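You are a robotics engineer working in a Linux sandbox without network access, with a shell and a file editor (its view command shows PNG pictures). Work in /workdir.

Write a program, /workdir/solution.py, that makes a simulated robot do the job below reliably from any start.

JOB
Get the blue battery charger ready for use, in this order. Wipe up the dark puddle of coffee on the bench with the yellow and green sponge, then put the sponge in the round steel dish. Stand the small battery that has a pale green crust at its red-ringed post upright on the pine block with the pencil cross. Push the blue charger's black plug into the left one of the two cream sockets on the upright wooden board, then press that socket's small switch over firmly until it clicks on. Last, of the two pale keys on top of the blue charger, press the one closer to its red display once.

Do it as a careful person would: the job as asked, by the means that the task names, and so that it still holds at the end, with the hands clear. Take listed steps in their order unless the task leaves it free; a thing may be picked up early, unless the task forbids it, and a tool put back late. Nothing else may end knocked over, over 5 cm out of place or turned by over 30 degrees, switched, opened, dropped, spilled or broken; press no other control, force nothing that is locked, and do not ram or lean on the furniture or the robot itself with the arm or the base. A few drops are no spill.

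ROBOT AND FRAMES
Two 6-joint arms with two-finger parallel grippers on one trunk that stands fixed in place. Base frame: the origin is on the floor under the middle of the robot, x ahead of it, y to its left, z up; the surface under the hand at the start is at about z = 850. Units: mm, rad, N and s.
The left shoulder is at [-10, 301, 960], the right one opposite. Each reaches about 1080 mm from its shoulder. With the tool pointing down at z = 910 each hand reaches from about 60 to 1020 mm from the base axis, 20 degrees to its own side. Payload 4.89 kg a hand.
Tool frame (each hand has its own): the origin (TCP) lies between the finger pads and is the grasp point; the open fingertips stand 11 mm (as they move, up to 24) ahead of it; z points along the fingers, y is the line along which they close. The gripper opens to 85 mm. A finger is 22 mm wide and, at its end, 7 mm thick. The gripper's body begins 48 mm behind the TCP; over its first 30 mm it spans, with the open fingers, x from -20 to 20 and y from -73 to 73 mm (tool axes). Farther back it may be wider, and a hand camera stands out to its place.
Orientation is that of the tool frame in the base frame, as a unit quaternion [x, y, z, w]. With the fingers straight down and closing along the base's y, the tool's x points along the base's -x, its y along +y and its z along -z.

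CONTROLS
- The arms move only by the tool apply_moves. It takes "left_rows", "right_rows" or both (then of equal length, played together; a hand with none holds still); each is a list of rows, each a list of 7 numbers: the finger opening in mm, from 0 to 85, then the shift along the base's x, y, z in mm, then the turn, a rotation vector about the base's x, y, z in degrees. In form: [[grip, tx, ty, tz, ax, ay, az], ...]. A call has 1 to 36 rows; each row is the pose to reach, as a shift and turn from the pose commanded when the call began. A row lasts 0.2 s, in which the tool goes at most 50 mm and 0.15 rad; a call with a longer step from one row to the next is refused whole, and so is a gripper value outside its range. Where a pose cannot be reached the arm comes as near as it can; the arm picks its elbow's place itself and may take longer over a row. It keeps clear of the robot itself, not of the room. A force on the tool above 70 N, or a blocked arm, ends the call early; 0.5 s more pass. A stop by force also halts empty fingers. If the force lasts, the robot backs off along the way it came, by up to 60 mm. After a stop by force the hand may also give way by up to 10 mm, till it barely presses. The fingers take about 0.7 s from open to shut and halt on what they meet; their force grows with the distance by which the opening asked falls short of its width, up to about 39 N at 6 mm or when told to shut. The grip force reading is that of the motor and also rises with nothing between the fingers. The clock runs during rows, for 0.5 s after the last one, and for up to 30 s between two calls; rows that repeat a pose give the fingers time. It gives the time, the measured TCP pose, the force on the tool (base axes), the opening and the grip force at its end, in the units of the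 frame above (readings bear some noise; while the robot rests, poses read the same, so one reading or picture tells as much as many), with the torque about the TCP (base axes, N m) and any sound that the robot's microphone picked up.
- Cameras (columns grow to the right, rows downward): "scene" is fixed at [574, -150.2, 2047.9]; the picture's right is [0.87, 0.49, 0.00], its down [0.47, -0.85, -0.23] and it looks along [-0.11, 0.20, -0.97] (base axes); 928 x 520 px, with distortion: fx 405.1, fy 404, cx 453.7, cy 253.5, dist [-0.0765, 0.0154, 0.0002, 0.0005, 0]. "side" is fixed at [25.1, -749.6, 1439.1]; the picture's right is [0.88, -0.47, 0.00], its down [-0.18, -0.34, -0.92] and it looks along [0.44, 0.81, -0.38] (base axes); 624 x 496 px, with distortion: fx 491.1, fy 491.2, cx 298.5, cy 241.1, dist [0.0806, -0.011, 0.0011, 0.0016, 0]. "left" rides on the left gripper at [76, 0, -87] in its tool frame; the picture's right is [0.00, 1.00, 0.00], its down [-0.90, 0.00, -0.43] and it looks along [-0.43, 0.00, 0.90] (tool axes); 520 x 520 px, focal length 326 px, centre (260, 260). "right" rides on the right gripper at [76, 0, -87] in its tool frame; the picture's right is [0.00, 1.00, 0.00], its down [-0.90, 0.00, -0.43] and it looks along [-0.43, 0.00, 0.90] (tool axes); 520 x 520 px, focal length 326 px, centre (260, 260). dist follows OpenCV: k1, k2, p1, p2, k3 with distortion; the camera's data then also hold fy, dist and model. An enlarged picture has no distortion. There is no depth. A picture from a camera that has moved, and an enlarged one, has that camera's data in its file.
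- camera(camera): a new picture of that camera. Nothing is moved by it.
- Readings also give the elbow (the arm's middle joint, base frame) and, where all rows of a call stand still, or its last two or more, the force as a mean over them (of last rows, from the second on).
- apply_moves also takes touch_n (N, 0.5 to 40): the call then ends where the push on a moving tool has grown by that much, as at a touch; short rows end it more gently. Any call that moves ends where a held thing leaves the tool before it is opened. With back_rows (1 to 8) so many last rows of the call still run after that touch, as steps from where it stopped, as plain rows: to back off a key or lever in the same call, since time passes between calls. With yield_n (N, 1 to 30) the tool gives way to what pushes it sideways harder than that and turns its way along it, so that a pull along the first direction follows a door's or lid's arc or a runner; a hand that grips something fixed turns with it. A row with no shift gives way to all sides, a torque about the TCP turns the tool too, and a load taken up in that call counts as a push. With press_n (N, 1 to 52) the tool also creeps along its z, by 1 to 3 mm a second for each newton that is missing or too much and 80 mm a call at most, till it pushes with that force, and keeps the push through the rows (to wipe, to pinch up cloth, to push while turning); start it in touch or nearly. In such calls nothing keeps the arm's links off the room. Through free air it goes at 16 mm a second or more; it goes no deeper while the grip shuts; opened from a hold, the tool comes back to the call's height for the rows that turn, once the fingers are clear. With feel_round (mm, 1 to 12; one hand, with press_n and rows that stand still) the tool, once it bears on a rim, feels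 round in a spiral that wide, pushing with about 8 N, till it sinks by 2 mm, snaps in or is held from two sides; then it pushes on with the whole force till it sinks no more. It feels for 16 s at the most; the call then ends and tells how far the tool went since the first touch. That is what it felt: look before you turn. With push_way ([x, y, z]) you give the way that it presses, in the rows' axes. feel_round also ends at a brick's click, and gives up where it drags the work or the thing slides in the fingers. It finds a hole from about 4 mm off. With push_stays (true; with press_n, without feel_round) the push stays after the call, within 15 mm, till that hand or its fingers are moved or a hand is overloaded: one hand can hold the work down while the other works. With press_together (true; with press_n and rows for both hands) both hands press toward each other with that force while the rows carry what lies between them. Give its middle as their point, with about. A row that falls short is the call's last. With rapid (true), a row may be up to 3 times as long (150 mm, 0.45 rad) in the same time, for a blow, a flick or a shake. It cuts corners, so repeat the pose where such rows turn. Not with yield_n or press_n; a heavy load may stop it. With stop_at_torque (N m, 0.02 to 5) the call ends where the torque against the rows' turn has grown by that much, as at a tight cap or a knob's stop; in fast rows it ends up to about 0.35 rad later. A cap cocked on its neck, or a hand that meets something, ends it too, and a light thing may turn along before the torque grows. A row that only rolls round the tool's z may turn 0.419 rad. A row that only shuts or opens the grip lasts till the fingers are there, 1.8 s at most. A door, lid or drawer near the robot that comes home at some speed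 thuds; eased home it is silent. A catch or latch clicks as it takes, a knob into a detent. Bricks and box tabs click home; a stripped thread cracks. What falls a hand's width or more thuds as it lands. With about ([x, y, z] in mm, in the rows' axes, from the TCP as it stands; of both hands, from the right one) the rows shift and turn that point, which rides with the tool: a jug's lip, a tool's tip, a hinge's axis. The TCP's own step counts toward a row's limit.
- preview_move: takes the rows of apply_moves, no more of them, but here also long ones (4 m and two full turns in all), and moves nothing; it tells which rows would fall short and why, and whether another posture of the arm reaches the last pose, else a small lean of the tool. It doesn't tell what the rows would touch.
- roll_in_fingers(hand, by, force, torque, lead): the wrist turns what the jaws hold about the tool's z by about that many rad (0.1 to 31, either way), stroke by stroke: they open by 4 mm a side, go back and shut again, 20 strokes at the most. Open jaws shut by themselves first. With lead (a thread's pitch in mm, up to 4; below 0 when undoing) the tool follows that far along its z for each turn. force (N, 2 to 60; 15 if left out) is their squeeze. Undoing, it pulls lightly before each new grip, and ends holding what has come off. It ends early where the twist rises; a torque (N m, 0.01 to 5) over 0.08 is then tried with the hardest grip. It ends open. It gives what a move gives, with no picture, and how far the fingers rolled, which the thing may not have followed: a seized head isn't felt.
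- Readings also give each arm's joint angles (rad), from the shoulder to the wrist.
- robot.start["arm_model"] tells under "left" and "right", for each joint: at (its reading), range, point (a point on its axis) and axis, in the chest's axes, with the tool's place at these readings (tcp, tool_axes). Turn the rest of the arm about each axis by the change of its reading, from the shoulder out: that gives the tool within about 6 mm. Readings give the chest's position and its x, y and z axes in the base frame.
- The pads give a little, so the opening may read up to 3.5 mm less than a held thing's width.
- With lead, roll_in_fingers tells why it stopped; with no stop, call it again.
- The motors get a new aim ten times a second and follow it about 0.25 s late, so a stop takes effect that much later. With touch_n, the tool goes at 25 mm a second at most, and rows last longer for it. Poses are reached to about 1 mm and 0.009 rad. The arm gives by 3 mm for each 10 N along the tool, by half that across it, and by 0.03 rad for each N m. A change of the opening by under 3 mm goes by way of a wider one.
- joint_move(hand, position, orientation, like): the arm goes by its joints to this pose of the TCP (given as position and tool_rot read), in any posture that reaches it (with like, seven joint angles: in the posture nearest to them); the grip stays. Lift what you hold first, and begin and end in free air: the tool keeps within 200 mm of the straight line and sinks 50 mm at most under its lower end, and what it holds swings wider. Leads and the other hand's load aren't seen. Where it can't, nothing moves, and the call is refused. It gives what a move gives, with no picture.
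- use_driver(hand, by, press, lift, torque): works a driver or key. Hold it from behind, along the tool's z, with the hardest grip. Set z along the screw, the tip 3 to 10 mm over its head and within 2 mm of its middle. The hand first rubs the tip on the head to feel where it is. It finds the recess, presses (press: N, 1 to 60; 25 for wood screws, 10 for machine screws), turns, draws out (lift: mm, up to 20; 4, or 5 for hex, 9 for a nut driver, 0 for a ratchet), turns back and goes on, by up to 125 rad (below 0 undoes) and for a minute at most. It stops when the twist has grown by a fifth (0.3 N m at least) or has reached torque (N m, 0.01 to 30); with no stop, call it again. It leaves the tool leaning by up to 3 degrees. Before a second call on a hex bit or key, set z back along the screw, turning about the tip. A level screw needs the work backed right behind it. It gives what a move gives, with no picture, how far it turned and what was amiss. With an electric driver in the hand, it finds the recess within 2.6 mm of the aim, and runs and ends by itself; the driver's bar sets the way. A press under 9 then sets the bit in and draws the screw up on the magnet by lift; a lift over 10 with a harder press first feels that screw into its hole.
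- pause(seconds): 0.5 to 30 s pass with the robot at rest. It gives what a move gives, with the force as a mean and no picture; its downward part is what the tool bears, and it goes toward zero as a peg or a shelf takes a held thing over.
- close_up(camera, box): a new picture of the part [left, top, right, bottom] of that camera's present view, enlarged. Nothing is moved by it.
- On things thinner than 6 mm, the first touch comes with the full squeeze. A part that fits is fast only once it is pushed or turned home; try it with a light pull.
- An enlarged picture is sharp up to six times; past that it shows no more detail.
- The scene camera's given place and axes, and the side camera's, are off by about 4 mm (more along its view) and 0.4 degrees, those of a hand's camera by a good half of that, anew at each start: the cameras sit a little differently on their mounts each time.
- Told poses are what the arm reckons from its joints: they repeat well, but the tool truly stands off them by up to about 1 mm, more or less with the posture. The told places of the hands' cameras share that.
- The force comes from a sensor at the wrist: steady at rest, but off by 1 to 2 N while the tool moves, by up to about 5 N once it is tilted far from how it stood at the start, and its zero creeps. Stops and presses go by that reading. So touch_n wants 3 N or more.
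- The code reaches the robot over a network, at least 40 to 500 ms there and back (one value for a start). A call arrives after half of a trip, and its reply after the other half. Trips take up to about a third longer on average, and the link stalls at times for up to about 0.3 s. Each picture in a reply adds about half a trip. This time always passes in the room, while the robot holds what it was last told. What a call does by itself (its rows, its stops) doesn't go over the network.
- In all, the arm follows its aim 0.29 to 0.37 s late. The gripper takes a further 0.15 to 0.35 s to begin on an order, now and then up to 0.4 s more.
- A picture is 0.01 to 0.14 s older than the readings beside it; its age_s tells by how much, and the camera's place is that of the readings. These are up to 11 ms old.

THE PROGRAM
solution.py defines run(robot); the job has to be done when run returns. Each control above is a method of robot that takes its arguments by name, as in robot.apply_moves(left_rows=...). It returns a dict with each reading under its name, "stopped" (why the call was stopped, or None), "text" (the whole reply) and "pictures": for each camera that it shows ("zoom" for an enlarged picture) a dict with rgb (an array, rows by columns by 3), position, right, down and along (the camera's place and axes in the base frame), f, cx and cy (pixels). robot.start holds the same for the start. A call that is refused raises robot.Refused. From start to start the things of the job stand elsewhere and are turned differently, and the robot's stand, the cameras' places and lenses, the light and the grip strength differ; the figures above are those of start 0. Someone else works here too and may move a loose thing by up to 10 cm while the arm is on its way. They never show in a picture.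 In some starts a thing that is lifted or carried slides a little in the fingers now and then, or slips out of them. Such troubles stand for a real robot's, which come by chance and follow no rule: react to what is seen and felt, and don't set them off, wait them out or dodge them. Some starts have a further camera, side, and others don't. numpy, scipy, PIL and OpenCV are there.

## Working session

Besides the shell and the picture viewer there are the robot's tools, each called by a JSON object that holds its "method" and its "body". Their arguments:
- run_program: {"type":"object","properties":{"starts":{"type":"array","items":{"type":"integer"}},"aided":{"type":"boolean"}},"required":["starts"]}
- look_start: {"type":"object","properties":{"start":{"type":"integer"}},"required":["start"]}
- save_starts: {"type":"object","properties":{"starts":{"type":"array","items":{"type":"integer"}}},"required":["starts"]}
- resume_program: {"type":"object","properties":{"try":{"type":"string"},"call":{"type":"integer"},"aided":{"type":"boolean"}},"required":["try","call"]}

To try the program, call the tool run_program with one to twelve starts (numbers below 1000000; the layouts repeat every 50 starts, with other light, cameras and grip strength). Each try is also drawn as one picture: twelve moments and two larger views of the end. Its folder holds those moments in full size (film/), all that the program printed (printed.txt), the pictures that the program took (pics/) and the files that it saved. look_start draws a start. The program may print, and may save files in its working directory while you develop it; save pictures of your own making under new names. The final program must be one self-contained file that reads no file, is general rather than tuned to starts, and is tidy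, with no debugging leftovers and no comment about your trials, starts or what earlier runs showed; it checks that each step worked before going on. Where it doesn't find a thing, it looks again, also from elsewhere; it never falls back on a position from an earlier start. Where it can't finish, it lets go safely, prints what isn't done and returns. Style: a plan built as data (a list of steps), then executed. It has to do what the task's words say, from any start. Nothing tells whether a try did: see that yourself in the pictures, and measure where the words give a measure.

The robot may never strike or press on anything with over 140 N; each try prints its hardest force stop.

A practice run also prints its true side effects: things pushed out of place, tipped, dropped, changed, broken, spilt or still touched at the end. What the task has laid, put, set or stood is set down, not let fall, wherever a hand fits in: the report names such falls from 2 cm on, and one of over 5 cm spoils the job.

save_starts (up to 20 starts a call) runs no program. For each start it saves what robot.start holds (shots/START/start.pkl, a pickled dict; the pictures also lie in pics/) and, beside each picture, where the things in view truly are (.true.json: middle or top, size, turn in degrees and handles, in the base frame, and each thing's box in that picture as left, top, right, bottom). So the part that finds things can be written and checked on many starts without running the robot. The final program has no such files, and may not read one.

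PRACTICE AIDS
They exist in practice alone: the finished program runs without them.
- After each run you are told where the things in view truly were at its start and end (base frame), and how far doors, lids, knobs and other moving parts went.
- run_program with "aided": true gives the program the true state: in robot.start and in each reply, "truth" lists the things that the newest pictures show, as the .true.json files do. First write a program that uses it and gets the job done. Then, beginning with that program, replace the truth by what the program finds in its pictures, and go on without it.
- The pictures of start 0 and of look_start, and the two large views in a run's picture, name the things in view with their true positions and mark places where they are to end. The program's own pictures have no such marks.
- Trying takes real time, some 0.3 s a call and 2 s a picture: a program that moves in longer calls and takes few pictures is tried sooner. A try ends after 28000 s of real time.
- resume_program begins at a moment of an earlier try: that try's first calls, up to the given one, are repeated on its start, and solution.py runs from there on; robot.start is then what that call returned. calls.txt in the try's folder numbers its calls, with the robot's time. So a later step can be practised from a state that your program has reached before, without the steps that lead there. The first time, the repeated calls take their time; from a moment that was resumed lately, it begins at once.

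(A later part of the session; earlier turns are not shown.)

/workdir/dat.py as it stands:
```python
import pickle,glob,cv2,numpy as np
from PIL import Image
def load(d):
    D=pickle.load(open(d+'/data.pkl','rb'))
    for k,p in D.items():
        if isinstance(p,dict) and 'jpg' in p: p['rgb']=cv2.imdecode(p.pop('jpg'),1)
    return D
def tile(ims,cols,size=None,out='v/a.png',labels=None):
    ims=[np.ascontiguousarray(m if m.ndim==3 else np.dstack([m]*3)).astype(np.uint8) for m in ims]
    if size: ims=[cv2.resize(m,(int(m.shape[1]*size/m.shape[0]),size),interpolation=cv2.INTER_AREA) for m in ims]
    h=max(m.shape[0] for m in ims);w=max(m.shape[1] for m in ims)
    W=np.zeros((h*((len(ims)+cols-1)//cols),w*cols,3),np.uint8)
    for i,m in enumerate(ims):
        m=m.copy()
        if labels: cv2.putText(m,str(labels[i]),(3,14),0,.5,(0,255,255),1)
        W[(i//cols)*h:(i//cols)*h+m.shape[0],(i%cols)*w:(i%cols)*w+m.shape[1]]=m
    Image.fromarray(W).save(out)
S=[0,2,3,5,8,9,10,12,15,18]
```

```bash
cd /workdir && head -c 29000 src/i_power.py
```

```text
# ---------------------------------------------------------------- the plug, the switch and the key

PINS_DOWN = np.diag([1.0, -1.0, -1.0])
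PLUG_BALLS = np.array([(0, 0, -12.7, 20), (0, 0, 8, 14), (28, 0, -12.7, 8)], float)
BODY_WIDTH, SLEEVE_WIDTH = 35.5, 11.0
BODY_OPENING, SLEEVE_OPENING = 54.0, 32.0
PLUG_LOOKOUTS = ((-120, 210), (-120, 30), (-120, 370), (-280, 120), (-280, 330), (0, 240))      # from the socket


def body_grasp(lean, spin, flip, beyond):
    """Tool pose in the plug's frame: across its body from behind, leaning away from the sleeve, the tips beyond its face."""
    tips = Pose([4, 0, beyond - 11 * math.sin(math.radians(lean))], turn("y", lean) @ turn("z", flip))
    return Pose(R=turn("z", spin)) @ tips.backed(tip_reach(BODY_WIDTH))


def sleeve_grasp(lean, roll, flip):
    """Tool pose in the plug's frame: across the sleeve, leaning toward the lead."""
    along = 20.5 + 8 * math.sin(math.radians(lean)) + 11 * math.cos(math.radians(lean))
    R = turn("x", roll) @ turn("y", -lean) @ turn("z", flip)
    return Pose(PLUG_MIDDLE + [along, 0, 0], R).backed(tip_reach(SLEEVE_WIDTH) - 8)


BODY_GRASPS = [(0.3 * abs(lean - 40) + 0.25 * abs(spin) + 2 * (3.5 - beyond), body_grasp(lean, spin, flip, beyond))
               for beyond in (3.5, 0.0) for lean in (40, 33, 48, 55) for spin in (0, 15, -15, 30, -30) for flip in (0, 180)]


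def slant_of(pose):
    return angle_between(pose.R[:, 2], -UP)


def hands_gap(left, right):
    """The gap between both hands at a hand-over, their fingers counting as a little thinner."""
    def balls(pose, opening):
        return placed(pose, np.vstack([finger_balls(opening) - [0, 0, 0, 4], HAND_BALLS]))
    return ball_gap(balls(left, SLEEVE_OPENING), balls(right, BODY_OPENING))


class Job(Chores):
    """The plug, the switch and the key."""

    socket_measured = plug_left_in = key_pressed = False
    keys = first_shown = None
    tries_in_hand = key_tried = 0
    failed_grasps = ()

    def failed_before(self, grasp):
        return any(grasp.angle_to(failed) < 22 for failed in self.failed_grasps)

    def resting_poses(self, name):
        poses = super().resting_poses(name)
        if name == "plug":
            place, way = poses[0].p, heading(poses[0].R[:, 0])
            poses += [Pose(place, turn("z", way + swing) @ turn("y", pitch) @ PINS_DOWN)
                      for pitch in (0, -25, 25) for swing in (0, 45, -45, 90, -90)]
        return poses

    def view_along(self, hand, point, way, radius, distance=250.0):
        """An enlarged view of a point, from the free place that looks most nearly along a way."""
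        def direction(angles):
            return turn("z", angles[0]) @ turn("y", -angles[1]) @ -UP
        angles = sorted(((azimuth, slant) for azimuth in range(-150, 151, 15) for slant in (10, 23, 36, 48, 60, 72, 82)),
                        key=lambda pair: angle_between(direction(pair), way))
        poses = (camera_pose(point, *pair, distance + further) for pair in angles for further in (0, 70))
        self.room.travel_to_any(hand, (pose for pose in poses if self.room.in_sight(pose, point, ("plug", "sockets"))), 22.0)
        return close_picture(self.rig, hand, point, radius)

    def measure_socket(self):
        """Finds the left socket's slots from two places, and makes sure that its neighbour is on its right."""
        for nearest in (210, 250, 290):
            rough, views, slots = self.known["sockets"], [], []
            for side in (55, -55):
                poses = [camera_pose(rough.p + [0, side, -10], 0, slant, nearest + further)
                         for further in (0, 40, 80) for slant in (72, 60)]
                self.make_way("right", poses[0])
                self.room.travel_to_any("right", poses)
                views.append(close_picture(self.rig, "right", rough.p, 55))
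                slots.append(max((find_slots(views[-1], rough.backed(back)) for back in range(-24, 49, 12)),
                                 key=lambda found: found[0])[1])
            pair = find_sockets(picture(self.rig, "right"), (rough.p, 130))
            if pair and all(point is not None for point in slots):
                point, miss = crossing(views, slots)
                if miss < 1.5 and abs(point[1] - pair[1].p[1]) < 35 and abs(point[2] - SOCKET_HEIGHT) < 12:
                    self.known["sockets"], self.socket_measured = Pose(point, FACING), True
                    return
            self.search(["sockets"])
        raise Trouble("could not make out the socket's slots")

    def measure_lying_plug(self):
        """The full pose of the plug on the bench, looked for before the sockets first and then farther afield."""
        socket, refuted = self.known["sockets"].p, []
        places = [self.known.pop("plug").p] if "plug" in self.known else []
        for place in places + [socket + [x, y, 0] for x, y in PLUG_LOOKOUTS]:
            try:
                self.room.travel_to_any("right", hovering([*place[:2], BENCH], 270))
            except Trouble:
                continue
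            sightings = find_plugs(self.look("right"), (place, 190))
            for _, near in sorted(sightings, key=lambda found: found[0] * (-1.0 if found[1][0] < socket[0] else -0.6))[:2]:
                if any(np.linalg.norm(near - other) < 25 for other in refuted):
                    continue
                self.known["plug"] = Pose(near - 9 * UP, DOWN)
                try:
                    views = [self.view_along("right", near, vec(*way), 62) for way in ((0.3, 1, -1), (1, 0, -1.2), (0.3, -1, -1))]
                    self.known["plug"], score = PlugFit(views).best(plug_guesses(views, near))
                except Trouble:
                    score = 0.0
                if score > 0.5:
                    return self.known["plug"]
                refuted.append(near)
                del self.known["plug"]
        raise Trouble("could not find the plug")

    def measure_held_plug(self, hand):
        """Measures how the plug sits in a hand, with that hand's camera and two views from the other's."""
        _, inside, width = self.held[hand]
        tool = self.rig.pose(hand)
        plug = tool @ inside
        middle = plug(vec(4, 0, -6))
        if hand == "right":
            ways = [vec(1, -0.9, -0.15), vec(0.55, -1, -0.15), vec(0, -1, -0.4)]
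            views = [self.view_along("left", middle + [14, 0, 0], way, 60) for way in ways]
        else:
            views = [self.view_along("right", middle, way, 48) for way in (vec(1, 0.15, -0.5), vec(0.1, 1, -0.75))]
        views.append(close_picture(self.rig, hand, middle, 48))
        self.check_hold(hand)
        pivot = tool(vec(0, 0, tip_reach(width) - 8))
        about = Pose(pivot, tool.R)
        guesses = [about @ Pose(R=turn("y", angle)) @ about.inv() @ plug for angle in (0, 12, -12, 25, -25)]
        if hand == "left":
            guesses += [guess @ Pose(PLUG_MIDDLE, turn("x", roll)) @ Pose(-PLUG_MIDDLE)
                        for guess in guesses[:3] for roll in (20, -20, 45, -45)]
        fit = PlugFit(views, finger_parts(tool, width), [2.0] * (len(views) - 1) + [0.4])
        plug, score = fit.best(guesses)
        if score < 0.5:
            plug, score = fit.best([guess.shifted(shift) for guess in guesses[:5] for shift in np.r_[7 * tool.R.T[::2], -7 * tool.R.T[::2]]])
        if score < 0.45:
            raise Trouble(f"could not make out how the plug sits in the {hand} hand")
        self.sits(hand, tool.inv() @ plug, PLUG_BALLS)
        for view, offset in zip(views, fit.offsets):
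            view.at -= offset[:2] @ view.axes[:2]
        return plug, views

    def slots_by_plug(self, views):
        """The socket's frame, set right by views whose errors the plug in them has shown."""
        socket = self.known["sockets"]
        weight, pull = np.diag(vec(1.5, 0.6, 1.2) ** -2), np.zeros(3)
        for view in views:
            _, point = find_slots(view, socket)
            if point is not None and np.linalg.norm(point - socket.p) < 9:
                ray = unit(point - view.at)
                across = (np.eye(3) - np.outer(ray, ray)) / 0.35 ** 2
                weight, pull = weight + across, pull + across @ (point - socket.p)
        return socket.shifted(np.linalg.solve(weight, pull))

    def fits_socket(self, grasp, short=6.0):
        """Whether a hand that holds the plug like this can bring it to so many mm short of home."""
        home = self.known["sockets"].backed(short) @ grasp
        body = self.room.body("right", home, BODY_OPENING)
        return (body is not None and slant_of(home) < 70 and self.room.things_gap(body[1], ("plug",)) > 6
                and self.room.things_gap(body[0], ("plug",)) > -2
                and self.room.gap("right", self.known["sockets"].backed(80) @ grasp, ("plug", "arm"), BODY_WIDTH) > 10)

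    def approach_gap(self, hand, pose, opening, ignore=("plug", "arm")):
        return min(self.room.gap(hand, pose.backed(back), ignore, opening) for back in (0, 35, 75))

    def direct_grasp(self, plug):
        """A grasp of the lying plug with which the right hand can also push it in, or None."""
        options = []
        for cost, grasp in BODY_GRASPS:
            pose = plug @ grasp
            if (slant_of(pose) < 58 and not self.failed_before(grasp)
                    and self.approach_gap("right", pose, BODY_OPENING) > 10 and self.fits_socket(grasp)):
                arm, home = self.rig.arms["right"], self.known["sockets"] @ grasp
                swing = abs(arm.solve(pose)["yaw"] - arm.solve(home)["yaw"])
                if swing < 215:
                    options.append((cost + 0.06 * swing + 0.1 * slant_of(pose), len(options), grasp))
        return min(options)[2] if options else None

    def lifting_grasp(self, plug):
        """A grasp of the lying plug's sleeve, for the left hand, that leaves room for the right one; or None."""
        partners = [grasp for cost, grasp in BODY_GRASPS if cost < 5 and self.fits_socket(grasp)]
        options = []
        for lean in (40, 30, 20, 10):
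            for roll in range(-180, 180, 15):
                for flip in (0, 180):
                    grasp = sleeve_grasp(lean, roll, flip)
                    pose = plug @ grasp
                    if slant_of(pose) < 50 and not self.failed_before(grasp):
                        gap = self.approach_gap("left", pose, SLEEVE_OPENING)
                        room = max(hands_gap(grasp, partner) for partner in partners) if gap > 5 else 0
                        meeting = self.meeting(grasp, pose, partners) if room > 9 else None
                        if meeting:
                            options.append((min(gap, 14) + min(room, 14) - 0.1 * slant_of(pose) - 0.05 * meeting[0]
                                            - 0.2 * abs(pose.R[2, 1]) * 57, len(options), grasp))
        return max(options)[2] if options else None

    def meeting(self, grasp, now, partners):
        """Where the left hand, which holds the plug by a grasp, can offer it to the right: (cost, its pose), or None."""
        partners = [partner for partner in partners if hands_gap(grasp, partner) > 9][:4]
        arm, options = self.rig.arms["left"], []
        yaw = arm.solve(now)["yaw"]
        for way in range(30, 181, 30):
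            for pitch in (-20, 0, 20):
                for roll in range(-100, 101, 20):
                    R = turn("z", way) @ turn("y", pitch) @ turn("x", roll) @ PINS_DOWN
                    for partner in partners:
                        slants = [slant_of(Pose(R=R @ held.R)) for held in (grasp, partner)]
                        if max(slants) < 62:
                            options.append((sum(slants) + max(slants) + 0.3 * abs(way - 100), len(options), R, partner))
        found = []
        for cost, _, R, partner in sorted(options)[:60]:
            for place in ((-85, 235, 25), (-70, 290, 70)):
                plug = Pose(self.known["sockets"].p + place, R)
                left, right = plug @ grasp, plug @ partner
                if (self.room.gap("left", left, ("plug", "arm"), SLEEVE_WIDTH) > 20
                        and self.approach_gap("right", right, BODY_OPENING) > 20
                        and ball_gap(self.room.body("left", left)[1], self.room.body("right", right)[1]) > 12):
                    found.append((cost + 0.5 * abs(arm.solve(left)["yaw"] - yaw), len(found), left))
                    break
            if len(found) == 4:
                break
        return min(found)[::2] if found else None

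    def grasp_plug(self, hand, plug, grasp, opening, widths, blockers=()):
        """Brings the fingers round the plug, with a last look at it on the way, and shuts them."""
        self.room.travel(hand, (plug @ grasp).backed(75), ignore=("plug",))
        shift = plug_shift(close_picture(self.rig, hand, plug(PLUG_MIDDLE), 60), plug, blockers)
        if shift is None or np.linalg.norm(shift) > 7:
            raise Trouble("the plug is no longer where it was")
        self.known["plug"] = plug = plug.shifted(shift)
        self.failed_grasps += (grasp,)
        self.rig.set_grip(hand, opening)
        self.rig.move(hand, (plug @ grasp).backed(38), mm=15)
        if self.rig.feel(hand, plug @ grasp, 6.0) and np.linalg.norm(self.rig.pose(hand).p - (plug @ grasp).p) > 4:
            self.rig.move(hand, (plug @ grasp).backed(75), mm=15)
            raise Trouble("the fingers met something on their way round the plug")
        self.close_on(hand, "plug", 0, widths, PLUG_BALLS)
        self.failed_grasps = self.failed_grasps[:-1]

    def draw_plug_clear(self, plug):
        """Pinches the lead where the hand has room, and slides the plug away from what stands near it."""
        middle = plug(PLUG_MIDDLE + [55, 0, 0])
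        views = [self.view_along("right", middle, plug.R[:, 0] * along + np.cross(UP, plug.R[:, 0]) * across - UP, 100)
                 for along, across in ((-0.3, 0.7), (-0.3, -0.7), (0, 0))]
        pinches = []
        for count, frame in enumerate(trace_lead(views, plug)):
            for roll, pitch, flip in itertools.product((0, 20, -20, 35, -35), (0, 25, -25), (0, 180)):
                R = turn("z", heading(frame.R[:, 0])) @ turn("x", roll) @ turn("y", pitch) @ turn("z", flip) @ DOWN
                pinch = Pose(frame.p, R).backed(tip_reach(0) - min(12.0, frame.p[2] - BENCH))
                pinches.append((1.2 * count + 0.1 * slant_of(pinch), len(pinches), pinch))
        pinch = next((pinch for _, _, pinch in sorted(pinches)
                      if self.approach_gap("right", pinch, SLEEVE_OPENING) > 4.5), None)
        if pinch is None:
            raise NoRoom("neither hand can get at the plug or its lead")
        balls, free = placed(plug, PLUG_BALLS), self.known["sockets"].p[:2] + PLUG_LOOKOUTS[0]

        def merit(shift):
            gaps = [self.room.things_gap(balls + [*(part * shift), 0], ("plug",)) for part in (0, 0.3, 0.6, 1)]
            blocked = min(gaps) < min(gaps[0], 0) - 2 or self.room.way_gap("right", [pinch, pinch.shifted(shift)], ("plug",), 8) < 2
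            return min(gaps[-1], 70) - 0.2 * np.linalg.norm((plug.p + shift)[:2] - free) - 500 * blocked
        shift = max((60 * turn("z", way)[:, 0] for way in range(0, 360, 15)), key=merit)
        self.room.travel("right", pinch.backed(75), ignore=("plug",))
        self.rig.set_grip("right", SLEEVE_OPENING)
        self.rig.feel("right", pinch, 5.0, mm=5.0)
        self.rig.set_grip("right", 0)
        self.rig.feel("right", self.rig.pose("right").shifted(shift + 3 * UP), 12.0, mm=5.0)
        self.rig.set_grip("right", SLEEVE_OPENING)
        self.rig.move("right", self.rig.pose("right").backed(90), mm=20)
        self.known["plug"], self.failed_grasps = plug.shifted(shift), ()

    def take_plug(self):
        self.park("left")
        plug = self.measure_lying_plug()
        hand, grasp = "right", self.direct_grasp(plug)
        if grasp is None:
            hand, grasp = "left", self.lifting_grasp(plug)
        if grasp is None:
            self.draw_plug_clear(plug)
            raise Trouble("the plug had to be drawn clear first")
        if hand == "right":
            self.grasp_plug(hand, plug, grasp, BODY_OPENING, (31, 39))
        else:
            self.park("right")
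            self.grasp_plug(hand, plug, grasp, SLEEVE_OPENING, (6, 16))
        self.rise(hand, 135, pace=14.0)
        self.check_hold(hand)

    def hand_over(self):
        ranked = sorted(BODY_GRASPS, key=lambda pair: pair[0] + 20 * self.failed_before(pair[1]))
        partners = [grasp for _, grasp in ranked if self.fits_socket(grasp)]
        for _ in range(3):
            meeting = self.meeting(self.held["left"][1].inv(), self.rig.pose("left"), partners)
            if meeting is None:
                break
            self.make_way("left", meeting[1])
            self.room.travel("left", meeting[1], mm=20, degrees=5)
            plug, _ = self.measure_held_plug("left")
            left = self.rig.pose("left")
            for grasp in partners:
                pose = plug @ grasp
                if (hands_gap(left, pose) > 6 and self.approach_gap("right", pose, BODY_OPENING) > 12
                        and ball_gap(self.room.body("left", left)[1], self.room.body("right", pose)[1]) > 10):
                    self.grasp_plug("right", plug, grasp, BODY_OPENING, (31, 39), finger_parts(left, self.rig.opening("left")))
                    return
        raise Trouble("the hands cannot meet at the plug")

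    def line_up(self):
        """Holds the plug before the slots and measures both; gives the socket's frame as it shows beside the plug."""
        for _ in range(4):
            before = self.held["right"][1]
            if not self.fits_socket(before.inv(), 11.0):
                self.put_back()
                raise Trouble("the plug has turned too far in the fingers")
            stage = self.known["sockets"].backed(46) @ before.inv()
            self.make_way("right", stage)
            self.room.travel("right", stage, mm=20, degrees=5)
            _, views = self.measure_held_plug("right")
            if before.angle_to(self.held["right"][1]) < 4.5:
                return self.slots_by_plug(views[:2])
        raise Trouble("the plug keeps turning in the fingers")

    def push(self, newtons, **search):
        """Presses toward the board with the right hand for a while."""
        self.rig.play("right", [self.rig.pose("right")] * 10, press_n=newtons, push_way=[1, 0, 0], **search)

    def ease_pins_in(self, aim):
        """Creeps forward with the plug, feeling round if the pins land beside the slots.

        Tells whether they went in, by their depth and by how they resist a light pull."""
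        inside = self.held["right"][1]

        def depth():
            return PIN_LENGTH + (aim.inv() @ self.rig.pose("right") @ inside).p[2]
        self.rig.move("right", aim.backed(PIN_LENGTH + 5) @ inside.inv(), mm=5)
        free = self.rig.wrench("right")[0]
        for _ in range(10):
            self.rig.play("right", [aim.backed(PIN_LENGTH - depth() - 1.4) @ inside.inv()])
            if depth() > 3 or free - self.rig.wrench("right")[0] > 3:
                break
        if depth() < 3:
            self.push(16.0, feel_round=1.5 + 0.5 * self.tries_in_hand)
        for newtons in (16.0, 22.0):
            if 2.5 < depth() < 9.5:
                self.push(newtons)
        least = max(depth() - 3, 5.0)
        for _ in range(8):
            if depth() < least:
                break
            self.rig.play("right", [self.rig.pose("right").shifted([-2, 0, 0])] * 3)
            if self.rig.wrench("right")[0] - free > 3:
                self.push(22.0)
                return True
        return False

    def insert_plug(self):
        """Starts the plug in the socket and lets go of it once it is felt to be in."""
        aim = self.line_up()
        inside = self.held["right"][1]
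        if self.room.gap("right", aim @ inside.inv(), ("plug", "sockets")) < 8:
            self.park("left")
        self.rig.listen()
        started = self.ease_pins_in(aim)
        self.check_hold("right")
        if not started and not self.rig.heard("snap"):
            self.rig.move("right", self.rig.pose("right").shifted([-32, 0, 0]), mm=5)
            raise Trouble("the pins did not go into the slots")
        self.release("right", BODY_OPENING)
        self.plug_left_in = True
        self.rig.move("right", self.rig.pose("right").backed(70), mm=12)

    def push_plug_home(self):
        """Presses on the middle of the plug's back, with a corner of the shut fingers, till it snaps in."""
        socket = self.known["sockets"]
        home = Pose(socket(vec(9.5, 0, -30.7)), turn("y", -60) @ DOWN).backed(tip_reach(0))
        self.park("left")
        self.room.travel("right", home.shifted([-50, 0, 0]), ignore=("plug",))
        self.rig.set_grip("right", 0)
        self.rig.move("right", home.shifted([-20, 0, 0]), mm=10)
        self.plug_left_in = self.rig.feel("right", home.shifted([12, 0, 0]), 5.0, mm=2.0)
        for newtons in (30.0, 42.0, 52.0):
            if self.plug_left_in and (newtons == 30.0 or not self.rig.heard("snap")):
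                self.push(newtons)
                self.plug_left_in = self.rig.pose("right").p[0] < home.p[0] + 14
        self.rig.move("right", home.shifted([-50, 0, 0]), mm=15)
        if not self.plug_left_in:
            self.known["plug"] = Pose([socket.p[0] - 80, socket.p[1] + 40, BENCH + 17], DOWN)
            raise Trouble("the plug did not stay in the socket")
        self.known["plug"] = socket
        if not self.rig.heard("snap"):
            shift = plug_shift(self.view_along("left", socket(PLUG_MIDDLE), vec(0, -1, -0.4), 55), socket)
            if shift is None or shift[0] < -3:
                raise Trouble("the plug does not go home")

    def plug_in(self):
        if not self.socket_measured:
            self.measure_socket()
        if self.tries_in_hand >= 3:
            self.put_back()
        if not self.held and not self.plug_left_in:
            self.tries_in_hand = 0
            self.take_plug()
        if self.held:
            self.tries_in_hand += 1
        if "left" in self.held:
            if "right" not in self.held:
                self.hand_over()
            self.release("left", SLEEVE_OPENING)
            self.rig.move("left", self.rig.pose("left").backed(90), mm=15)
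            self.rig.set_grip("left", OPEN)
            self.park("left")
        if "right" in self.held:
            self.insert_plug()
        self.push_plug_home()

    def read_charger(self):
        """The two keys and the lit marks of the display, from a close look with the left hand."""
        for count in range(6):
            if count == 3:
                self.search(["charger"])
            display = self.known["charger"].p
            self.room.travel_to_any("left", hovering(display + [10, -30, 0], 130 + 30 * (count % 3), (0, 50, -50)[count % 3]))
            view = close_picture(self.rig, "left", display, 120)
            keys, marks = find_keys(view, display), display_marks(view, display)
            if keys is not None and marks is not None:
                return keys, marks
        raise Trouble("could not make out the charger's keys and display")

    def switch_on(self):
        socket = self.known["sockets"]

        def tips_at(across, back=0.0):
            return Pose(socket(LEVER_PIVOT + [9, across, -19]), turn("y", -25) @ DOWN).backed(tip_reach(0) + back)
        self.park("left")
        self.room.travel("right", tips_at(30, 70))
        self.rig.set_grip("right", 0)
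        self.rig.move("right", tips_at(30), mm=12)
        self.rig.feel("right", tips_at(-6), 25.0, mm=3.0)
        self.rig.move("right", tips_at(22), mm=10)
        self.rig.move("right", tips_at(22, 70), mm=20)
        self.rig.set_grip("right", OPEN)
        self.park("right")
        self.keys, self.first_shown = self.read_charger()
        if self.first_shown.sum() * MARK_MM ** 2 < 25:
            self.push_plug_home()
            raise Trouble("the charger's display stays dark")

    def press_key(self):
        """Presses the key, unless a press has already been heard or has changed the display."""
        if not self.key_pressed and self.key_tried:
            self.keys, shown = self.read_charger()
            self.key_pressed = marks_differ(shown, self.first_shown)
        if self.key_pressed:
            return
        near, far = self.keys
        top = pointing_down(near, wrap(heading(near - far) - 90, 180)).backed(tip_reach(0))
        self.room.travel("left", top.backed(60))
        self.rig.set_grip("left", 0)
        self.rig.move("left", top.backed(9), mm=12)
        poses = [top.backed(back) for back in np.arange(7.5, -9, -1.5)] + [top.backed(0), top.backed(12), top.backed(25)]
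        self.rig.listen()
        self.rig.play("left", poses, touch_n=7.0 + 4 * self.key_tried, back_rows=3)
        self.key_tried, self.key_pressed = self.key_tried + 1, self.rig.heard("click")
        self.rig.move("left", top.backed(90), mm=25)
        self.rig.set_grip("left", OPEN)
        if not marks_differ(self.read_charger()[1], self.first_shown) and not self.key_pressed:
            raise Trouble("the key did not click and the display is unchanged")
```

```bash
cd /workdir && cat dev.py pics.py ed.py lib.py; ls runs | tail -30; ls runs/019_start32
```

```text
import pickle, time, sys, traceback, base64
CALLS=[0]; NPIC=[0]; REC={}; VERBOSE=True
_call=Rig.call
def call(self,name,**k):
    r=_call(self,name,**k); CALLS[0]+=1
    who=' < '.join(f.name for f in traceback.extract_stack()[-2:1:-1] if f.name not in('call','play','attempt','run','<module>','_attempt','<listcomp>','g','move','travel'))[:70]
    if r.get('pictures'):
        cam=list(r['pictures'])[0]; p=dict(r['pictures'][cam]); p['jpg']=cv2.imencode('.png',p.pop('rgb'))[1]
        p['cam']=k['camera']; p['err']=self.camera_error.get(k['camera']); p['who']=who
        p['tool']={h:(self.pose(h).p,self.pose(h).R,self.opening(h)) for h in HANDS}; p['truth']=r.get('truth'); REC[CALLS[0]]=p
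        LOG.write(f"{CALLS[0]} pic {k['camera']} {who}\n")
    else:
        h='left' if 'left_rows' in k else 'right'
        ex={a:b for a,b in r.items() if not a.startswith(('left','right','chest')) and a not in('t','text','stopped','truth','pictures') and b}
        opt={a:b for a,b in k.items() if not a.endswith('_rows') or a=='back_rows'}
        LOG.write(f"{CALLS[0]} t{r['t']} {h[0]} {r[h+'_position']} F{r[h+'_contact_force']} T{r[h+'_wrist_torque']} o{r[h+'_opening']}/{r[h+'_finger_force']} {opt or ''} {who} {'STOP '+r['stopped'][:110] if r['stopped'] else ''} {str(ex)[:300] if ex else ''}\n")
        if 'feel_round' in k or 'back_rows' in k or k.get('touch_n',0)>20: LOG.write('   TEXT '+' | '.join(l for l in r['text'].split('\n') if not l.startswith(('left','right','chest')))[:900]+'\n')
    LOG.flush()
    return r
Rig.call=call
def note(*a): LOG.write('   # '+' '.join(str(np.round(x,2)) if isinstance(x,(float,np.ndarray,np.floating)) else str(x) for x in a)+'\n'); LOG.flush()
_best=PlugFit.best
def best(self,g,keep=4):
    p,s=_best(self,g,keep); note('fit',float(s),self.match(p,self.offsets),p.p,'z',p.R[:,2],'x',p.R[:,0],'vs first guess',p.angle_to(g[0]),p.p-g[0].p,'off',np.abs(self.offsets).max(1))
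    REC['fit%d'%CALLS[0]]={'p':p.p,'R':p.R,'off':self.offsets,'blk':self.blockers,'at':[v.at for v in self.views]}
    return p,s
PlugFit.best=best
_print=print
def print(*a): _print(*a); note(*a)
_attempt=attempt
def freeze(o):
    if isinstance(o,Pose): return ('POSE',o.p,o.R)
    if isinstance(o,dict): return {k:freeze(v) for k,v in o.items()}
    if isinstance(o,(list,tuple)): return type(o)(freeze(v) for v in o)
    return o
def thaw(o):
    if isinstance(o,tuple) and len(o)==3 and isinstance(o[0],str) and o[0]=='POSE': return Pose(o[1],o[2])
    if isinstance(o,dict): return {k:thaw(v) for k,v in o.items()}
    if isinstance(o,(list,tuple)): return type(o)(thaw(v) for v in o)
    return o
STATES={}
def dump(job,tag):
    STATES[CALLS[0]]=(tag,pickle.dumps({'job':freeze({k:v for k,v in job.__dict__.items() if k not in('rig','room')}),'t':job.rig.now['t'],'grip':dict(job.rig.grip),'err':job.rig.camera_error,'arms':{h:a.__dict__ for h,a in job.rig.arms.items()}}))
    pickle.dump(STATES,open('states.pkl','wb')); note('STATE',tag,'call',CALLS[0],'t',job.rig.now['t'])
for _n in('take_plug','hand_over','insert_plug'):
    def _w(f,n):
        def g(self,*a,**k): dump(self,n); return f(self,*a,**k)
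        return g
    setattr(Job,_n,_w(getattr(Job,_n),_n))
def attempt(job,step):
    dump(job,step['do'])
    try: ok=_attempt(job,step)
    finally: pickle.dump(REC,open('data.pkl','wb'))
    if step['do']=='look_round': note({k:v.p.round().tolist() for k,v in job.known.items()},job.rig.camera_error)
    return ok
def _noted(f,n):
    def g(*a,**k):
        r=f(*a,**k); note(n,r.p if isinstance(r,Pose) else r); return r
    return g
battery_sag=_noted(battery_sag,'SAG'); plug_shift=_noted(plug_shift,'SHIFT'); sponge_slide=_noted(sponge_slide,'SLIDE')
Job.ease_pins_in=_noted(Job.ease_pins_in,'DEPTH'); Job.slots_by_plug=_noted(Job.slots_by_plug,'AIM')
RESUMES=None
_run=run
def run(robot):
    global LOG, Job
    LOG=open('log.txt','w')
    if RESUMES:
        RESUME=min(RESUMES,key=lambda r:abs(r[3]-robot.start['t']))
        st=pickle.loads(base64.b64decode(RESUME[1])); CALLS[0]=RESUME[2]
        def arm_init(self,start,hand): self.__dict__.update(st['arms'][hand])
        Arm.__init__=arm_init
        init=Job.__init__
        def job_init(self,robot):
            init(self,robot); d=thaw(st['job']); self.known.update(d.pop('known')); self.load.update(d.pop('load')); self.__dict__.update(d)
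            self.rig.grip=st['grip']; self.rig.camera_error=st['err']
        Job.__init__=job_init
        names=[s['do'] for s in PLAN]; del PLAN[:names.index(RESUME[0] if RESUME[0] in names else 'plug_in')]
    _run(robot)
# usage: pics.py RUN cols size (call numbers | regex of who)
import sys,re
from dat import *
D=load('runs/'+sys.argv[1]); ks=[k for k in D if isinstance(k,int)]
sel=[]
for a in sys.argv[4:]: sel+=[int(a)] if a.isdigit() else [k for k in ks if re.search(a,D[k]['who'])]
tile([D[k]['rgb'] for k in sel],int(sys.argv[2]),int(sys.argv[3]),labels=[f"{k} {D[k]['cam']}" for k in sel]); print(sel)
def sub(f,a,b):
    s=open('src/'+f).read(); assert s.count(a)==1,(f,a,s.count(a)); open('src/'+f,'w').write(s.replace(a,b))
def between(f,a,b,new):
    s=open('src/'+f).read(); i=s.index(a); j=s.index(b,i); open('src/'+f,'w').write(s[:i]+new+s[j:])
import glob,time,pickle
exec(''.join(open(f).read() for f in sorted(glob.glob('/workdir/src/*.py'))))
from dat import load,tile,S
def V(p): return View(p,p['err'])
def ks(D,pat):
    import re
    return [k for k in D if isinstance(k,int) and re.search(pat,D[k]['who'])]
def TR(p): return {t['name']:t for t in p['truth']}
def tool(p,h): return Pose(*p['tool'][h][:2])
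def thaw(o):
    if isinstance(o,tuple) and len(o)==3 and isinstance(o[0],str) and o[0]=='POSE': return Pose(o[1],o[2])
    if isinstance(o,dict): return {k:thaw(v) for k,v in o.items()}
    if isinstance(o,(list,tuple)): return type(o)(thaw(v) for v in o)
    return o
class Rob: pass
def put(J,h,P,opening=85.):
    J.rig.now=dict(J.rig.now); J.rig.now[h+'_position']=P.p; J.rig.now[h+'_tool_rot']=Rotation.from_matrix(P.R).as_quat(); J.rig.now[h+'_opening']=opening
def job_at(run,tag,nth=0):
    SS=pickle.load(open(f'runs/{run}/states.pkl','rb')); c,(t,blob)=[(c,v) for c,v in SS.items() if v[0]==tag][nth]; st=pickle.loads(blob)
    r=Rob(); r.start=pickle.load(open('shots/0/start.pkl','rb')); J=Job(r)
    for h in HANDS: J.rig.arms[h].__dict__.update(st['arms'][h]); put(J,h,REST[h])
    d=thaw(st['job']); J.known.update(d.pop('known')); J.load.update(d.pop('load')); J.__dict__.update(d); J.rig.camera_error=st['err']
    return J
016_start56
016_start57
016_start58
016_start61
016_start64
016_start66
016_start67
016_start69
017_start20
017_start21
017_start22
017_start23
017_start24
017_start25
017_start26
017_start27
017_start28
017_start29
019_start21
019_start23
019_start26
019_start30
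019_start31
019_start32
019_start33
019_start34
019_start35
019_start36
019_start37
019_start38
calls.txt
data.pkl
film
film.png
log.txt
pics
printed.txt
solution.py
states.pkl
```

```bash
cd /workdir && cat runs/019_start32/printed.txt | head -60; wc runs/019_start32/log.txt; grep -n -i "plug\|Trying" runs/019_start32/log.txt | cut -c1-220 | head -120
```

```text
Trying to push the plug into the left socket: the plug has turned too far in the fingers.
Trying to push the plug into the left socket: the pins did not go into the slots.
Trying to push the plug into the left socket: the plug has turned too far in the fingers.
Trying to push the plug into the left socket: the plug had to be drawn clear first.
Trying to push the plug into the left socket: the plug had to be drawn clear first.
Trying to push the plug into the left socket: the plug has turned too far in the fingers.
Trying to push the plug into the left socket: the plug has turned too far in the fingers.
Trying to push the plug into the left socket: the pins did not go into the slots.
Trying to push the plug into the left socket: the plug has turned too far in the fingers.
Trying to push the plug into the left socket: the pins did not go into the slots.
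Trying to push the plug into the left socket: the plug has turned too far in the fingers.
Trying to push the plug into the left socket: the pins did not go into the slots.
Not done: push the plug into the left socket; switch the socket on; press the key nearer the display; take the hands clear.
  676 12356 80233 runs/019_start32/log.txt
8:   # {'charger': [827.0, 261.0, 942.0], 'puddle': [506.0, 102.0, 850.0], 'sponge': [319.0, 108.0, 881.0], 'dish': [424.0, 330.0, 892.0], 'block': [415.0, -60.0, 885.0], 'sockets': [638.0, -302.0, 986.0], 'battery': [49
72:   # STATE plug_in call 63 t 146.7
73:64 t151.0 r [553.8, -247.3, 1035.5] F[1.2, -3.1, -1.3] T[0.3, 0.05, 0.34] o85.1/0.0  travel_to_any < measure_socket < plug_in  
74:65 pic right close_picture < measure_socket < plug_in
75:66 t153.9 r [553.4, -357.3, 1035.7] F[1.7, -2.8, -1.6] T[0.25, 0.07, 0.3] o85.1/0.0  travel_to_any < measure_socket < plug_in  
76:67 pic right close_picture < measure_socket < plug_in
77:68 pic right picture < measure_socket < plug_in
78:   # STATE take_plug call 68 t 153.9
79:69 t158.6 r [578.8, 8.9, 1120.2] F[0.0, -0.6, 0.1] T[0.07, 0.01, 0.0] o85.1/0.0  travel_to_any < measure_lying_plug < take_plug < plug_in  
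80:70 pic right picture < look < measure_lying_plug < take_plug < plug_in
81:71 t163.0 r [547.2, -121.2, 1038.5] F[-0.2, -0.6, -0.2] T[0.05, -0.01, 0.02] o85.1/0.0  travel_to_any < view_along < measure_lying_plug < take_plug < plug_in  
82:72 pic right close_picture < view_along < measure_lying_plug < take_plug < plug_in
83:73 t167.2 r [525.4, 8.4, 1006.8] F[0.7, -0.7, -0.6] T[0.09, 0.1, 0.02] o85.1/0.1  travel_to_any < view_along < measure_lying_plug < take_plug < plug_in  
84:74 pic right close_picture < view_along < measure_lying_plug < take_plug < plug_in
85:75 t171.4 r [560.2, 87.7, 992.0] F[0.9, -0.2, -0.1] T[0.05, 0.11, -0.07] o85.1/0.0  travel_to_any < view_along < measure_lying_plug < take_plug < plug_in  
86:76 pic right close_picture < view_along < measure_lying_plug < take_plug < plug_in
88:77 t180.0 r [339.6, -419.6, 1260.0] F[0.5, 0.4, -0.5] T[-0.06, 0.1, -0.01] o85.1/0.1  park < take_plug < plug_in  
89:78 t184.3 l [543.0, 18.6, 982.7] F[-0.3, 0.1, 0.9] T[-0.01, -0.02, 0.0] o85.1/0.0  grasp_plug < take_plug < plug_in  
90:79 pic left close_picture < grasp_plug < take_plug < plug_in
92:80 t186.8 l [543.1, 18.8, 982.9] F[-0.7, 0.2, 0.9] T[-0.02, -0.08, 0.0] o32.6/0.0  set_grip < grasp_plug < take_plug < plug_in  
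93:81 t188.9 l [544.7, 17.9, 945.6] F[-0.4, -0.2, 0.6] T[0.03, -0.05, 0.0] o32.6/0.1  grasp_plug < take_plug < plug_in  
94:82 t192.3 l [546.8, 14.6, 907.5] F[0.0, 0.0, 1.3] T[0.01, 0.02, 0.01] o32.6/0.0 {'touch_n': 6.0} feel < grasp_plug < take_plug < plug_in  
95:83 t194.5 l [546.7, 14.6, 907.5] F[0.2, -0.5, 1.4] T[0.05, 0.03, 0.01] o12.9/27.6  set_grip < close_on < grasp_plug < take_plug < plug_in  
96:84 t198.0 l [546.5, 14.8, 1042.4] F[0.0, 0.5, -0.6] T[-0.06, 0.02, -0.02] o12.9/27.7  rise < take_plug < plug_in  
98:85 t202.6 l [524.9, -24.0, 1023.6] F[-0.8, 0.5, 1.6] T[0.3, -0.13, 0.13] o12.9/28.1  hand_over < plug_in  
99:86 t206.2 r [441.0, -87.7, 1112.1] F[1.0, -2.7, -1.3] T[0.3, 0.04, 0.25] o85.1/0.0  travel_to_any < view_along < measure_held_plug < hand_over < plug_in  
100:87 pic right close_picture < view_along < measure_held_plug < hand_over < plug_in
101:88 t210.5 r [542.0, -142.8, 1132.2] F[-0.6, -0.5, -0.6] T[0.04, -0.07, -0.02] o85.1/0.1  travel_to_any < view_along < measure_held_plug < hand_over < plug_in  
102:89 pic right close_picture < view_along < measure_held_plug < hand_over < plug_in
103:90 pic left close_picture < measure_held_plug < hand_over < plug_in
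105:91 t217.8 r [556.6, -91.8, 1105.3] F[-0.6, 0.1, 0.0] T[-0.05, -0.09, -0.01] o85.1/0.1  grasp_plug < hand_over < plug_in  
106:92 pic right close_picture < grasp_plug < hand_over < plug_in
108:93 t220.1 r [556.6, -91.8, 1105.2] F[-0.7, 0.0, 0.0] T[-0.06, -0.1, -0.01] o54.0/0.1  set_grip < grasp_plug < hand_over < plug_in  
109:94 t222.2 r [550.6, -81.4, 1070.9] F[-0.3, 0.0, 0.5] T[-0.06, -0.04, 0.01] o54.0/0.0  grasp_plug < hand_over < plug_in  
110:95 t225.5 r [545.2, -71.5, 1034.3] F[-0.6, 0.1, 0.0] T[-0.06, -0.08, -0.01] o54.0/0.1 {'touch_n': 6.0} feel < grasp_plug < hand_over < plug_in  
111:96 t227.4 r [545.5, -71.4, 1034.4] F[1.1, 0.6, 0.4] T[-0.01, -0.05, -0.09] o36.3/27.8  set_grip < close_on < grasp_plug < hand_over < plug_in  
112:97 t229.4 l [524.9, -24.1, 1023.5] F[-1.4, -0.5, 1.9] T[0.24, -0.15, 0.1] o31.8/0.1  set_grip < release < plug_in  
113:98 t232.3 l [515.4, 36.3, 1089.6] F[-1.3, -0.6, 1.6] T[0.25, -0.14, 0.08] o31.8/0.0  plug_in  
114:99 t234.7 l [515.4, 36.3, 1089.6] F[-1.1, -1.2, 1.9] T[0.34, -0.12, 0.07] o85.1/0.0  set_grip < plug_in  
115:100 t238.7 l [360.1, 440.0, 1260.0] F[0.5, -0.7, 0.5] T[0.1, 0.08, 0.0] o85.1/0.0  park < plug_in  
116:   # STATE insert_plug call 100 t 238.7
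117:101 t244.0 r [563.1, -300.1, 997.5] F[1.4, -2.1, -1.5] T[0.36, 0.14, 0.43] o36.3/27.4  line_up < insert_plug < plug_in  
118:102 t249.0 l [457.6, -167.1, 1076.5] F[-2.7, 0.8, 2.9] T[0.11, -0.09, 0.06] o85.1/0.0  travel_to_any < view_along < measure_held_plug < line_up < insert_plug  
119:103 pic left close_picture < view_along < measure_held_plug < line_up < insert_plug
120:104 t251.4 l [498.0, -136.4, 1076.6] F[-1.9, 0.4, 2.0] T[0.14, -0.12, 0.08] o85.1/0.0  travel_to_any < view_along < measure_held_plug < line_up < insert_plug  
121:105 pic left close_picture < view_along < measure_held_plug < line_up < insert_plug
122:106 t254.4 l [591.3, -177.1, 1054.6] F[-1.7, -0.3, 2.1] T[0.25, -0.2, 0.13] o85.1/0.0  travel_to_any < view_along < measure_held_plug < line_up < insert_plug  
123:107 pic left close_picture < view_along < measure_held_plug < line_up < insert_plug
124:108 pic right close_picture < measure_held_plug < line_up < insert_plug < plug_in
126:109 t261.2 l [359.6, 439.4, 1259.9] F[0.0, 0.0, 0.1] T[-0.01, 0.0, -0.01] o85.1/0.0  park < make_way < line_up < insert_plug < plug_in  
127:110 t263.4 r [562.4, -301.4, 993.7] F[1.1, -3.1, -1.9] T[0.35, 0.03, 0.6] o36.3/27.8  line_up < insert_plug < plug_in  
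128:111 t268.4 l [457.9, -167.8, 1076.9] F[-2.5, 1.6, 3.0] T[0.04, -0.04, 0.01] o85.1/0.1  travel_to_any < view_along < measure_held_plug < line_up < insert_plug  
129:112 pic left close_picture < view_along < measure_held_plug < line_up < insert_plug
130:113 t271.0 l [496.9, -137.7, 1076.2] F[-2.7, 0.4, 2.8] T[0.21, -0.18, 0.16] o85.1/0.1  travel_to_any < view_along < measure_held_plug < line_up < insert_plug  
131:114 pic left close_picture < view_along < measure_held_plug < line_up < insert_plug
132:115 t273.9 l [591.8, -177.9, 1055.0] F[-2.5, -0.2, 2.5] T[0.29, -0.26, 0.22] o85.1/0.1  travel_to_any < view_along < measure_held_plug < line_up < insert_plug  
133:116 pic left close_picture < view_along < measure_held_plug < line_up < insert_plug
134:117 pic right close_picture < measure_held_plug < line_up < insert_plug < plug_in
136:118 t280.4 l [359.7, 438.9, 1260.2] F[0.5, -0.5, 0.7] T[0.06, 0.07, -0.02] o85.1/0.1  park < make_way < line_up < insert_plug < plug_in  
137:119 t281.9 r [561.5, -301.0, 991.8] F[1.1, -3.7, -1.8] T[0.34, 0.02, 0.7] o36.3/27.5  line_up < insert_plug < plug_in  
138:120 t286.8 l [457.6, -166.9, 1076.5] F[-2.4, 1.3, 2.9] T[0.06, -0.06, 0.01] o85.1/0.0  travel_to_any < view_along < measure_held_plug < line_up < insert_plug  
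139:121 pic left close_picture < view_along < measure_held_plug < line_up < insert_plug
140:122 t289.3 l [497.6, -137.0, 1077.0] F[-2.4, 0.2, 2.4] T[0.18, -0.15, 0.14] o85.1/0.1  travel_to_any < view_along < measure_held_plug < line_up < insert_plug  
141:123 pic left close_picture < view_along < measure_held_plug < line_up < insert_plug
142:124 t292.2 l [591.6, -178.5, 1055.1] F[-1.7, -0.5, 2.1] T[0.3, -0.18, 0.13] o85.1/0.0  travel_to_any < view_along < measure_held_plug < line_up < insert_plug  
143:125 pic left close_picture < view_along < measure_held_plug < line_up < insert_plug
144:126 pic right close_picture < measure_held_plug < line_up < insert_plug < plug_in
146:127 t298.7 l [360.0, 439.4, 1260.0] F[0.1, -0.4, 0.6] T[0.05, 0.02, -0.02] o85.1/0.0  park < put_back < line_up < insert_plug < plug_in  
147:128 t303.5 r [586.1, 9.1, 936.4] F[-1.6, 0.2, 0.7] T[-0.19, -0.38, 0.01] o34.0/27.8  travel_to_any < put_back < line_up < insert_plug < plug_in  
148:129 t307.0 r [587.0, 9.2, 896.4] F[-1.1, 2.0, 1.9] T[-0.3, -0.31, 0.01] o34.0/27.9 {'touch_n': 4.0} feel < set_down < put_back < line_up < insert_plug < plug_in STOP stopped in row 14 (right hand): the force on the t
149:130 t308.9 r [586.1, 9.5, 896.5] F[-1.9, 1.3, 0.8] T[-0.22, -0.3, 0.01] o64.8/0.0  set_grip < release < set_down < put_back < line_up < insert_plug < plu  
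150:131 t311.3 r [633.8, -13.2, 968.6] F[-2.2, 1.3, 0.1] T[-0.21, -0.27, -0.01] o64.8/0.0  set_down < put_back < line_up < insert_plug < plug_in  
151:132 t313.6 r [633.6, -13.3, 969.3] F[-2.3, 1.4, 0.1] T[-0.21, -0.28, -0.01] o84.7/0.0  set_grip < set_down < put_back < line_up < insert_plug < plug_in  
152:   # Trying to push the plug into the left socket: the plug has turned too far in the fingers.
157:   # STATE take_plug call 136 t 320.7
158:137 t323.4 r [577.9, 14.2, 1119.8] F[0.4, -0.2, -0.4] T[0.02, 0.05, -0.01] o84.7/0.0  travel_to_any < measure_lying_plug < take_plug < plug_in  
159:138 pic right picture < look < measure_lying_plug < take_plug < plug_in
160:139 t327.9 r [571.7, -64.4, 992.2] F[-0.1, -1.0, -0.3] T[0.1, -0.01, 0.04] o84.7/0.0  travel_to_any < view_along < measure_lying_plug < take_plug < plug_in  
161:140 pic right close_picture < view_along < measure_lying_plug < take_plug < plug_in
162:141 t331.9 r [535.9, 15.3, 1006.7] F[0.8, -1.4, -0.5] T[0.18, 0.11, 0.05] o84.7/0.1  travel_to_any < view_along < measure_lying_plug < take_plug < plug_in  
163:142 pic right close_picture < view_along < measure_lying_plug < take_plug < plug_in
164:143 t336.1 r [571.0, 94.5, 992.3] F[0.8, -0.6, 0.1] T[0.11, 0.1, -0.05] o84.7/0.1  travel_to_any < view_along < measure_lying_plug < take_plug < plug_in  
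165:144 pic right close_picture < view_along < measure_lying_plug < take_plug < plug_in
167:145 t342.7 r [340.0, -419.3, 1259.4] F[0.6, 0.1, -0.3] T[-0.01, 0.1, 0.0] o84.7/0.0  park < take_plug < plug_in  
168:146 t347.0 l [531.3, 53.6, 954.1] F[-0.8, 0.8, 1.8] T[-0.01, -0.04, -0.03] o85.1/0.0  grasp_plug < take_plug < plug_in  
169:147 pic left close_picture < grasp_plug < take_plug < plug_in
171:148 t350.0 l [531.4, 53.7, 954.1] F[-0.9, 0.4, 1.8] T[0.04, -0.05, -0.01] o31.4/0.0  set_grip < grasp_plug < take_plug < plug_in  
172:149 t352.1 l [544.3, 42.5, 920.4] F[-0.9, 0.2, 2.1] T[0.06, -0.04, -0.01] o31.4/0.0  grasp_plug < take_plug < plug_in  
173:150 t355.4 l [554.8, 29.3, 886.4] F[-1.4, 0.4, 2.8] T[0.09, -0.07, 0.02] o31.4/0.1 {'touch_n': 6.0} feel < grasp_plug < take_plug < plug_in  
174:151 t357.6 l [554.8, 29.4, 886.4] F[-1.7, 0.3, 2.6] T[0.07, -0.12, 0.02] o12.9/27.6  set_grip < close_on < grasp_plug < take_plug < plug_in  
175:152 t361.1 l [555.0, 29.2, 1021.4] F[-0.9, 0.4, 0.7] T[0.04, -0.07, -0.02] o12.9/27.4  rise < take_plug < plug_in  
177:153 t365.0 l [528.4, -25.4, 1024.3] F[0.0, 0.5, 1.6] T[0.15, -0.1, 0.05] o12.9/27.7  hand_over < plug_in  
178:154 t368.3 r [383.6, -103.0, 1146.3] F[1.2, -3.4, -0.9] T[0.38, 0.11, 0.31] o84.7/0.1  travel_to_any < view_along < measure_held_plug < hand_over < plug_in  
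179:155 pic right close_picture < view_along < measure_held_plug < hand_over < plug_in
180:156 t372.7 r [545.1, -142.4, 1131.4] F[-0.6, -0.9, -0.4] T[0.07, -0.07, -0.02] o84.7/0.1  travel_to_any < view_along < measure_held_plug < hand_over < plug_in  
181:157 pic right close_picture < view_along < measure_held_plug < hand_over < plug_in
182:158 pic left close_picture < measure_held_plug < hand_over < plug_in
184:159 t380.7 r [586.8, -99.2, 1093.3] F[-2.2, 0.9, 0.3] T[-0.19, -0.27, -0.08] o84.7/0.0  grasp_plug < hand_over < plug_in  
185:160 pic right close_picture < grasp_plug < hand_over < plug_in
187:161 t383.0 r [586.8, -99.1, 1093.3] F[-2.1, 0.8, 0.5] T[-0.17, -0.27, -0.09] o54.0/0.2  set_grip < grasp_plug < hand_over < plug_in  
188:162 t385.1 r [569.5, -84.9, 1063.9] F[-1.6, 0.4, 0.5] T[-0.13, -0.22, -0.07] o54.0/0.0  grasp_plug < hand_over < plug_in  
189:163 t388.4 r [553.6, -70.4, 1033.5] F[-1.9, 0.8, 0.8] T[-0.2, -0.27, -0.07] o54.0/0.1 {'touch_n': 6.0} feel < grasp_plug < hand_over < plug_in  
190:164 t390.6 r [553.3, -69.9, 1033.4] F[-0.7, 0.9, 0.1] T[-0.1, -0.26, -0.12] o36.3/27.9  set_grip < close_on < grasp_plug < hand_over < plug_in  
191:165 t392.4 l [528.1, -25.3, 1024.7] F[-1.1, -0.2, 1.9] T[0.16, -0.11, 0.04] o31.4/0.0  set_grip < release < plug_in  
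192:166 t395.4 l [512.3, 17.9, 1102.3] F[-1.3, -0.2, 1.3] T[0.13, -0.14, 0.04] o31.4/0.0  plug_in  
193:167 t397.7 l [512.3, 17.9, 1102.2] F[-1.6, -0.4, 1.1] T[0.13, -0.17, 0.07] o85.1/0.0  set_grip < plug_in  
194:168 t401.6 l [359.8, 439.6, 1259.8] F[0.1, -0.8, 0.0] T[0.1, 0.01, -0.02] o85.1/0.1  park < plug_in  
195:   # STATE insert_plug call 168 t 401.6
196:169 t407.3 r [564.5, -299.9, 1000.1] F[1.4, -1.8, -1.2] T[0.35, 0.19, 0.28] o36.3/28.0  line_up < insert_plug < plug_in  
197:170 t412.3 l [457.5, -166.7, 1076.1] F[-2.6, 1.2, 3.0] T[0.08, -0.07, 0.03] o85.1/0.1  travel_to_any < view_along < measure_held_plug < line_up < insert_plug  
198:171 pic left close_picture < view_along < measure_held_plug < line_up < insert_plug
199:172 t414.7 l [496.6, -136.7, 1076.3] F[-2.3, 0.5, 2.4] T[0.15, -0.17, 0.12] o85.1/0.2  travel_to_any < view_along < measure_held_plug < line_up < insert_plug  
200:173 pic left close_picture < view_along < measure_held_plug < line_up < insert_plug
201:174 t417.7 l [592.0, -177.5, 1053.9] F[-1.7, -0.4, 1.5] T[0.21, -0.18, 0.13] o85.1/0.1  travel_to_any < view_along < measure_held_plug < line_up < insert_plug  
202:175 pic left close_picture < view_along < measure_held_plug < line_up < insert_plug
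203:176 pic right close_picture < measure_held_plug < line_up < insert_plug < plug_in
205:177 t424.1 l [359.7, 438.9, 1260.0] F[0.3, -0.4, 0.0] T[0.06, 0.03, -0.02] o85.1/0.0  park < make_way < line_up < insert_plug < plug_in  
206:178 t425.7 r [563.6, -301.7, 999.3] F[0.9, -2.0, -1.2] T[0.38, 0.19, 0.37] o36.3/28.5  line_up < insert_plug < plug_in  
207:179 t430.7 l [458.6, -167.0, 1076.2] F[-2.0, 1.4, 3.4] T[0.08, 0.01, -0.01] o85.1/0.0  travel_to_any < view_along < measure_held_plug < line_up < insert_plug  
208:180 pic left close_picture < view_along < measure_held_plug < line_up < insert_plug
```

```bash
cd /workdir && python pics.py 019_start32 4 380 70 87 89 103 105 107 108 121 123 125 126 138; grep "# fit" runs/019_start32/log.txt | cut -c1-200 | head -8
```

```text
[70, 87, 89, 103, 105, 107, 108, 121, 123, 125, 126, 138]
   # fit 0.82 [0.86 0.82 0.65] [576.83  12.84 870.78] z [-0.27  0.21 -0.94] x [-0.96  0.06  0.28] vs first guess 169.33 [ -7.02   1.91 -19.73] off [0.84 0.66 1.27]
   # fit 0.74 [0.81 0.63 0.61] [ 545.07  -68.46 1011.15] z [ 0.18 -0.32 -0.93] x [-0.44  0.82 -0.36] vs first guess 2.39 [ 0.16 -3.08 -0.4 ] off [1.09 1.78 0.12]
   # fit 0.8 [0.86 0.84 0.5 ] [ 582.17 -300.02  986.04] z [ 0.98  0.   -0.2 ] x [-0.2  -0.03 -0.98] vs first guess 11.46 [-1.5   0.07 -0.18] off [2.08 2.3  1.89 0.19]
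   # fit 0.73 [0.76 0.85 0.45] [ 583.86 -301.11  986.1 ] z [ 0.99 -0.   -0.1 ] x [-0.1  -0.   -0.99] vs first guess 5.98 [ 0.48  0.09 -0.18] off [1.87 2.21 1.73 0.18]
   # fit 0.73 [0.76 0.82 0.48] [ 584.65 -300.81  986.24] z [ 1.   -0.01 -0.1 ] x [-0.1  0.  -1. ] vs first guess 5.6 [ 1.02 -0.24 -0.24] off [1.92 1.67 1.33 0.21]
   # fit 0.77 [0.73 0.83 0.83] [593.07  10.5  869.59] z [ 0.09 -0.57 -0.82] x [-0.98  0.11 -0.19] vs first guess 147.2 [  4.22  -6.46 -23.42] off [1.59 0.63 1.41]
   # fit 0.66 [0.67 0.55 0.73] [ 544.53  -66.98 1011.43] z [-0.13 -0.48 -0.87] x [-0.46  0.81 -0.37] vs first guess 1.81 [-0.4  -1.27  0.26] off [1.47 1.88 0.18]
   # fit 0.78 [0.8  0.89 0.58] [ 583.07 -299.8   985.13] z [ 0.99 -0.01 -0.11] x [-0.11 -0.02 -0.99] vs first guess 6.54 [-0.31  0.49 -0.44] off [1.01 1.06 0.97 0.24]
```

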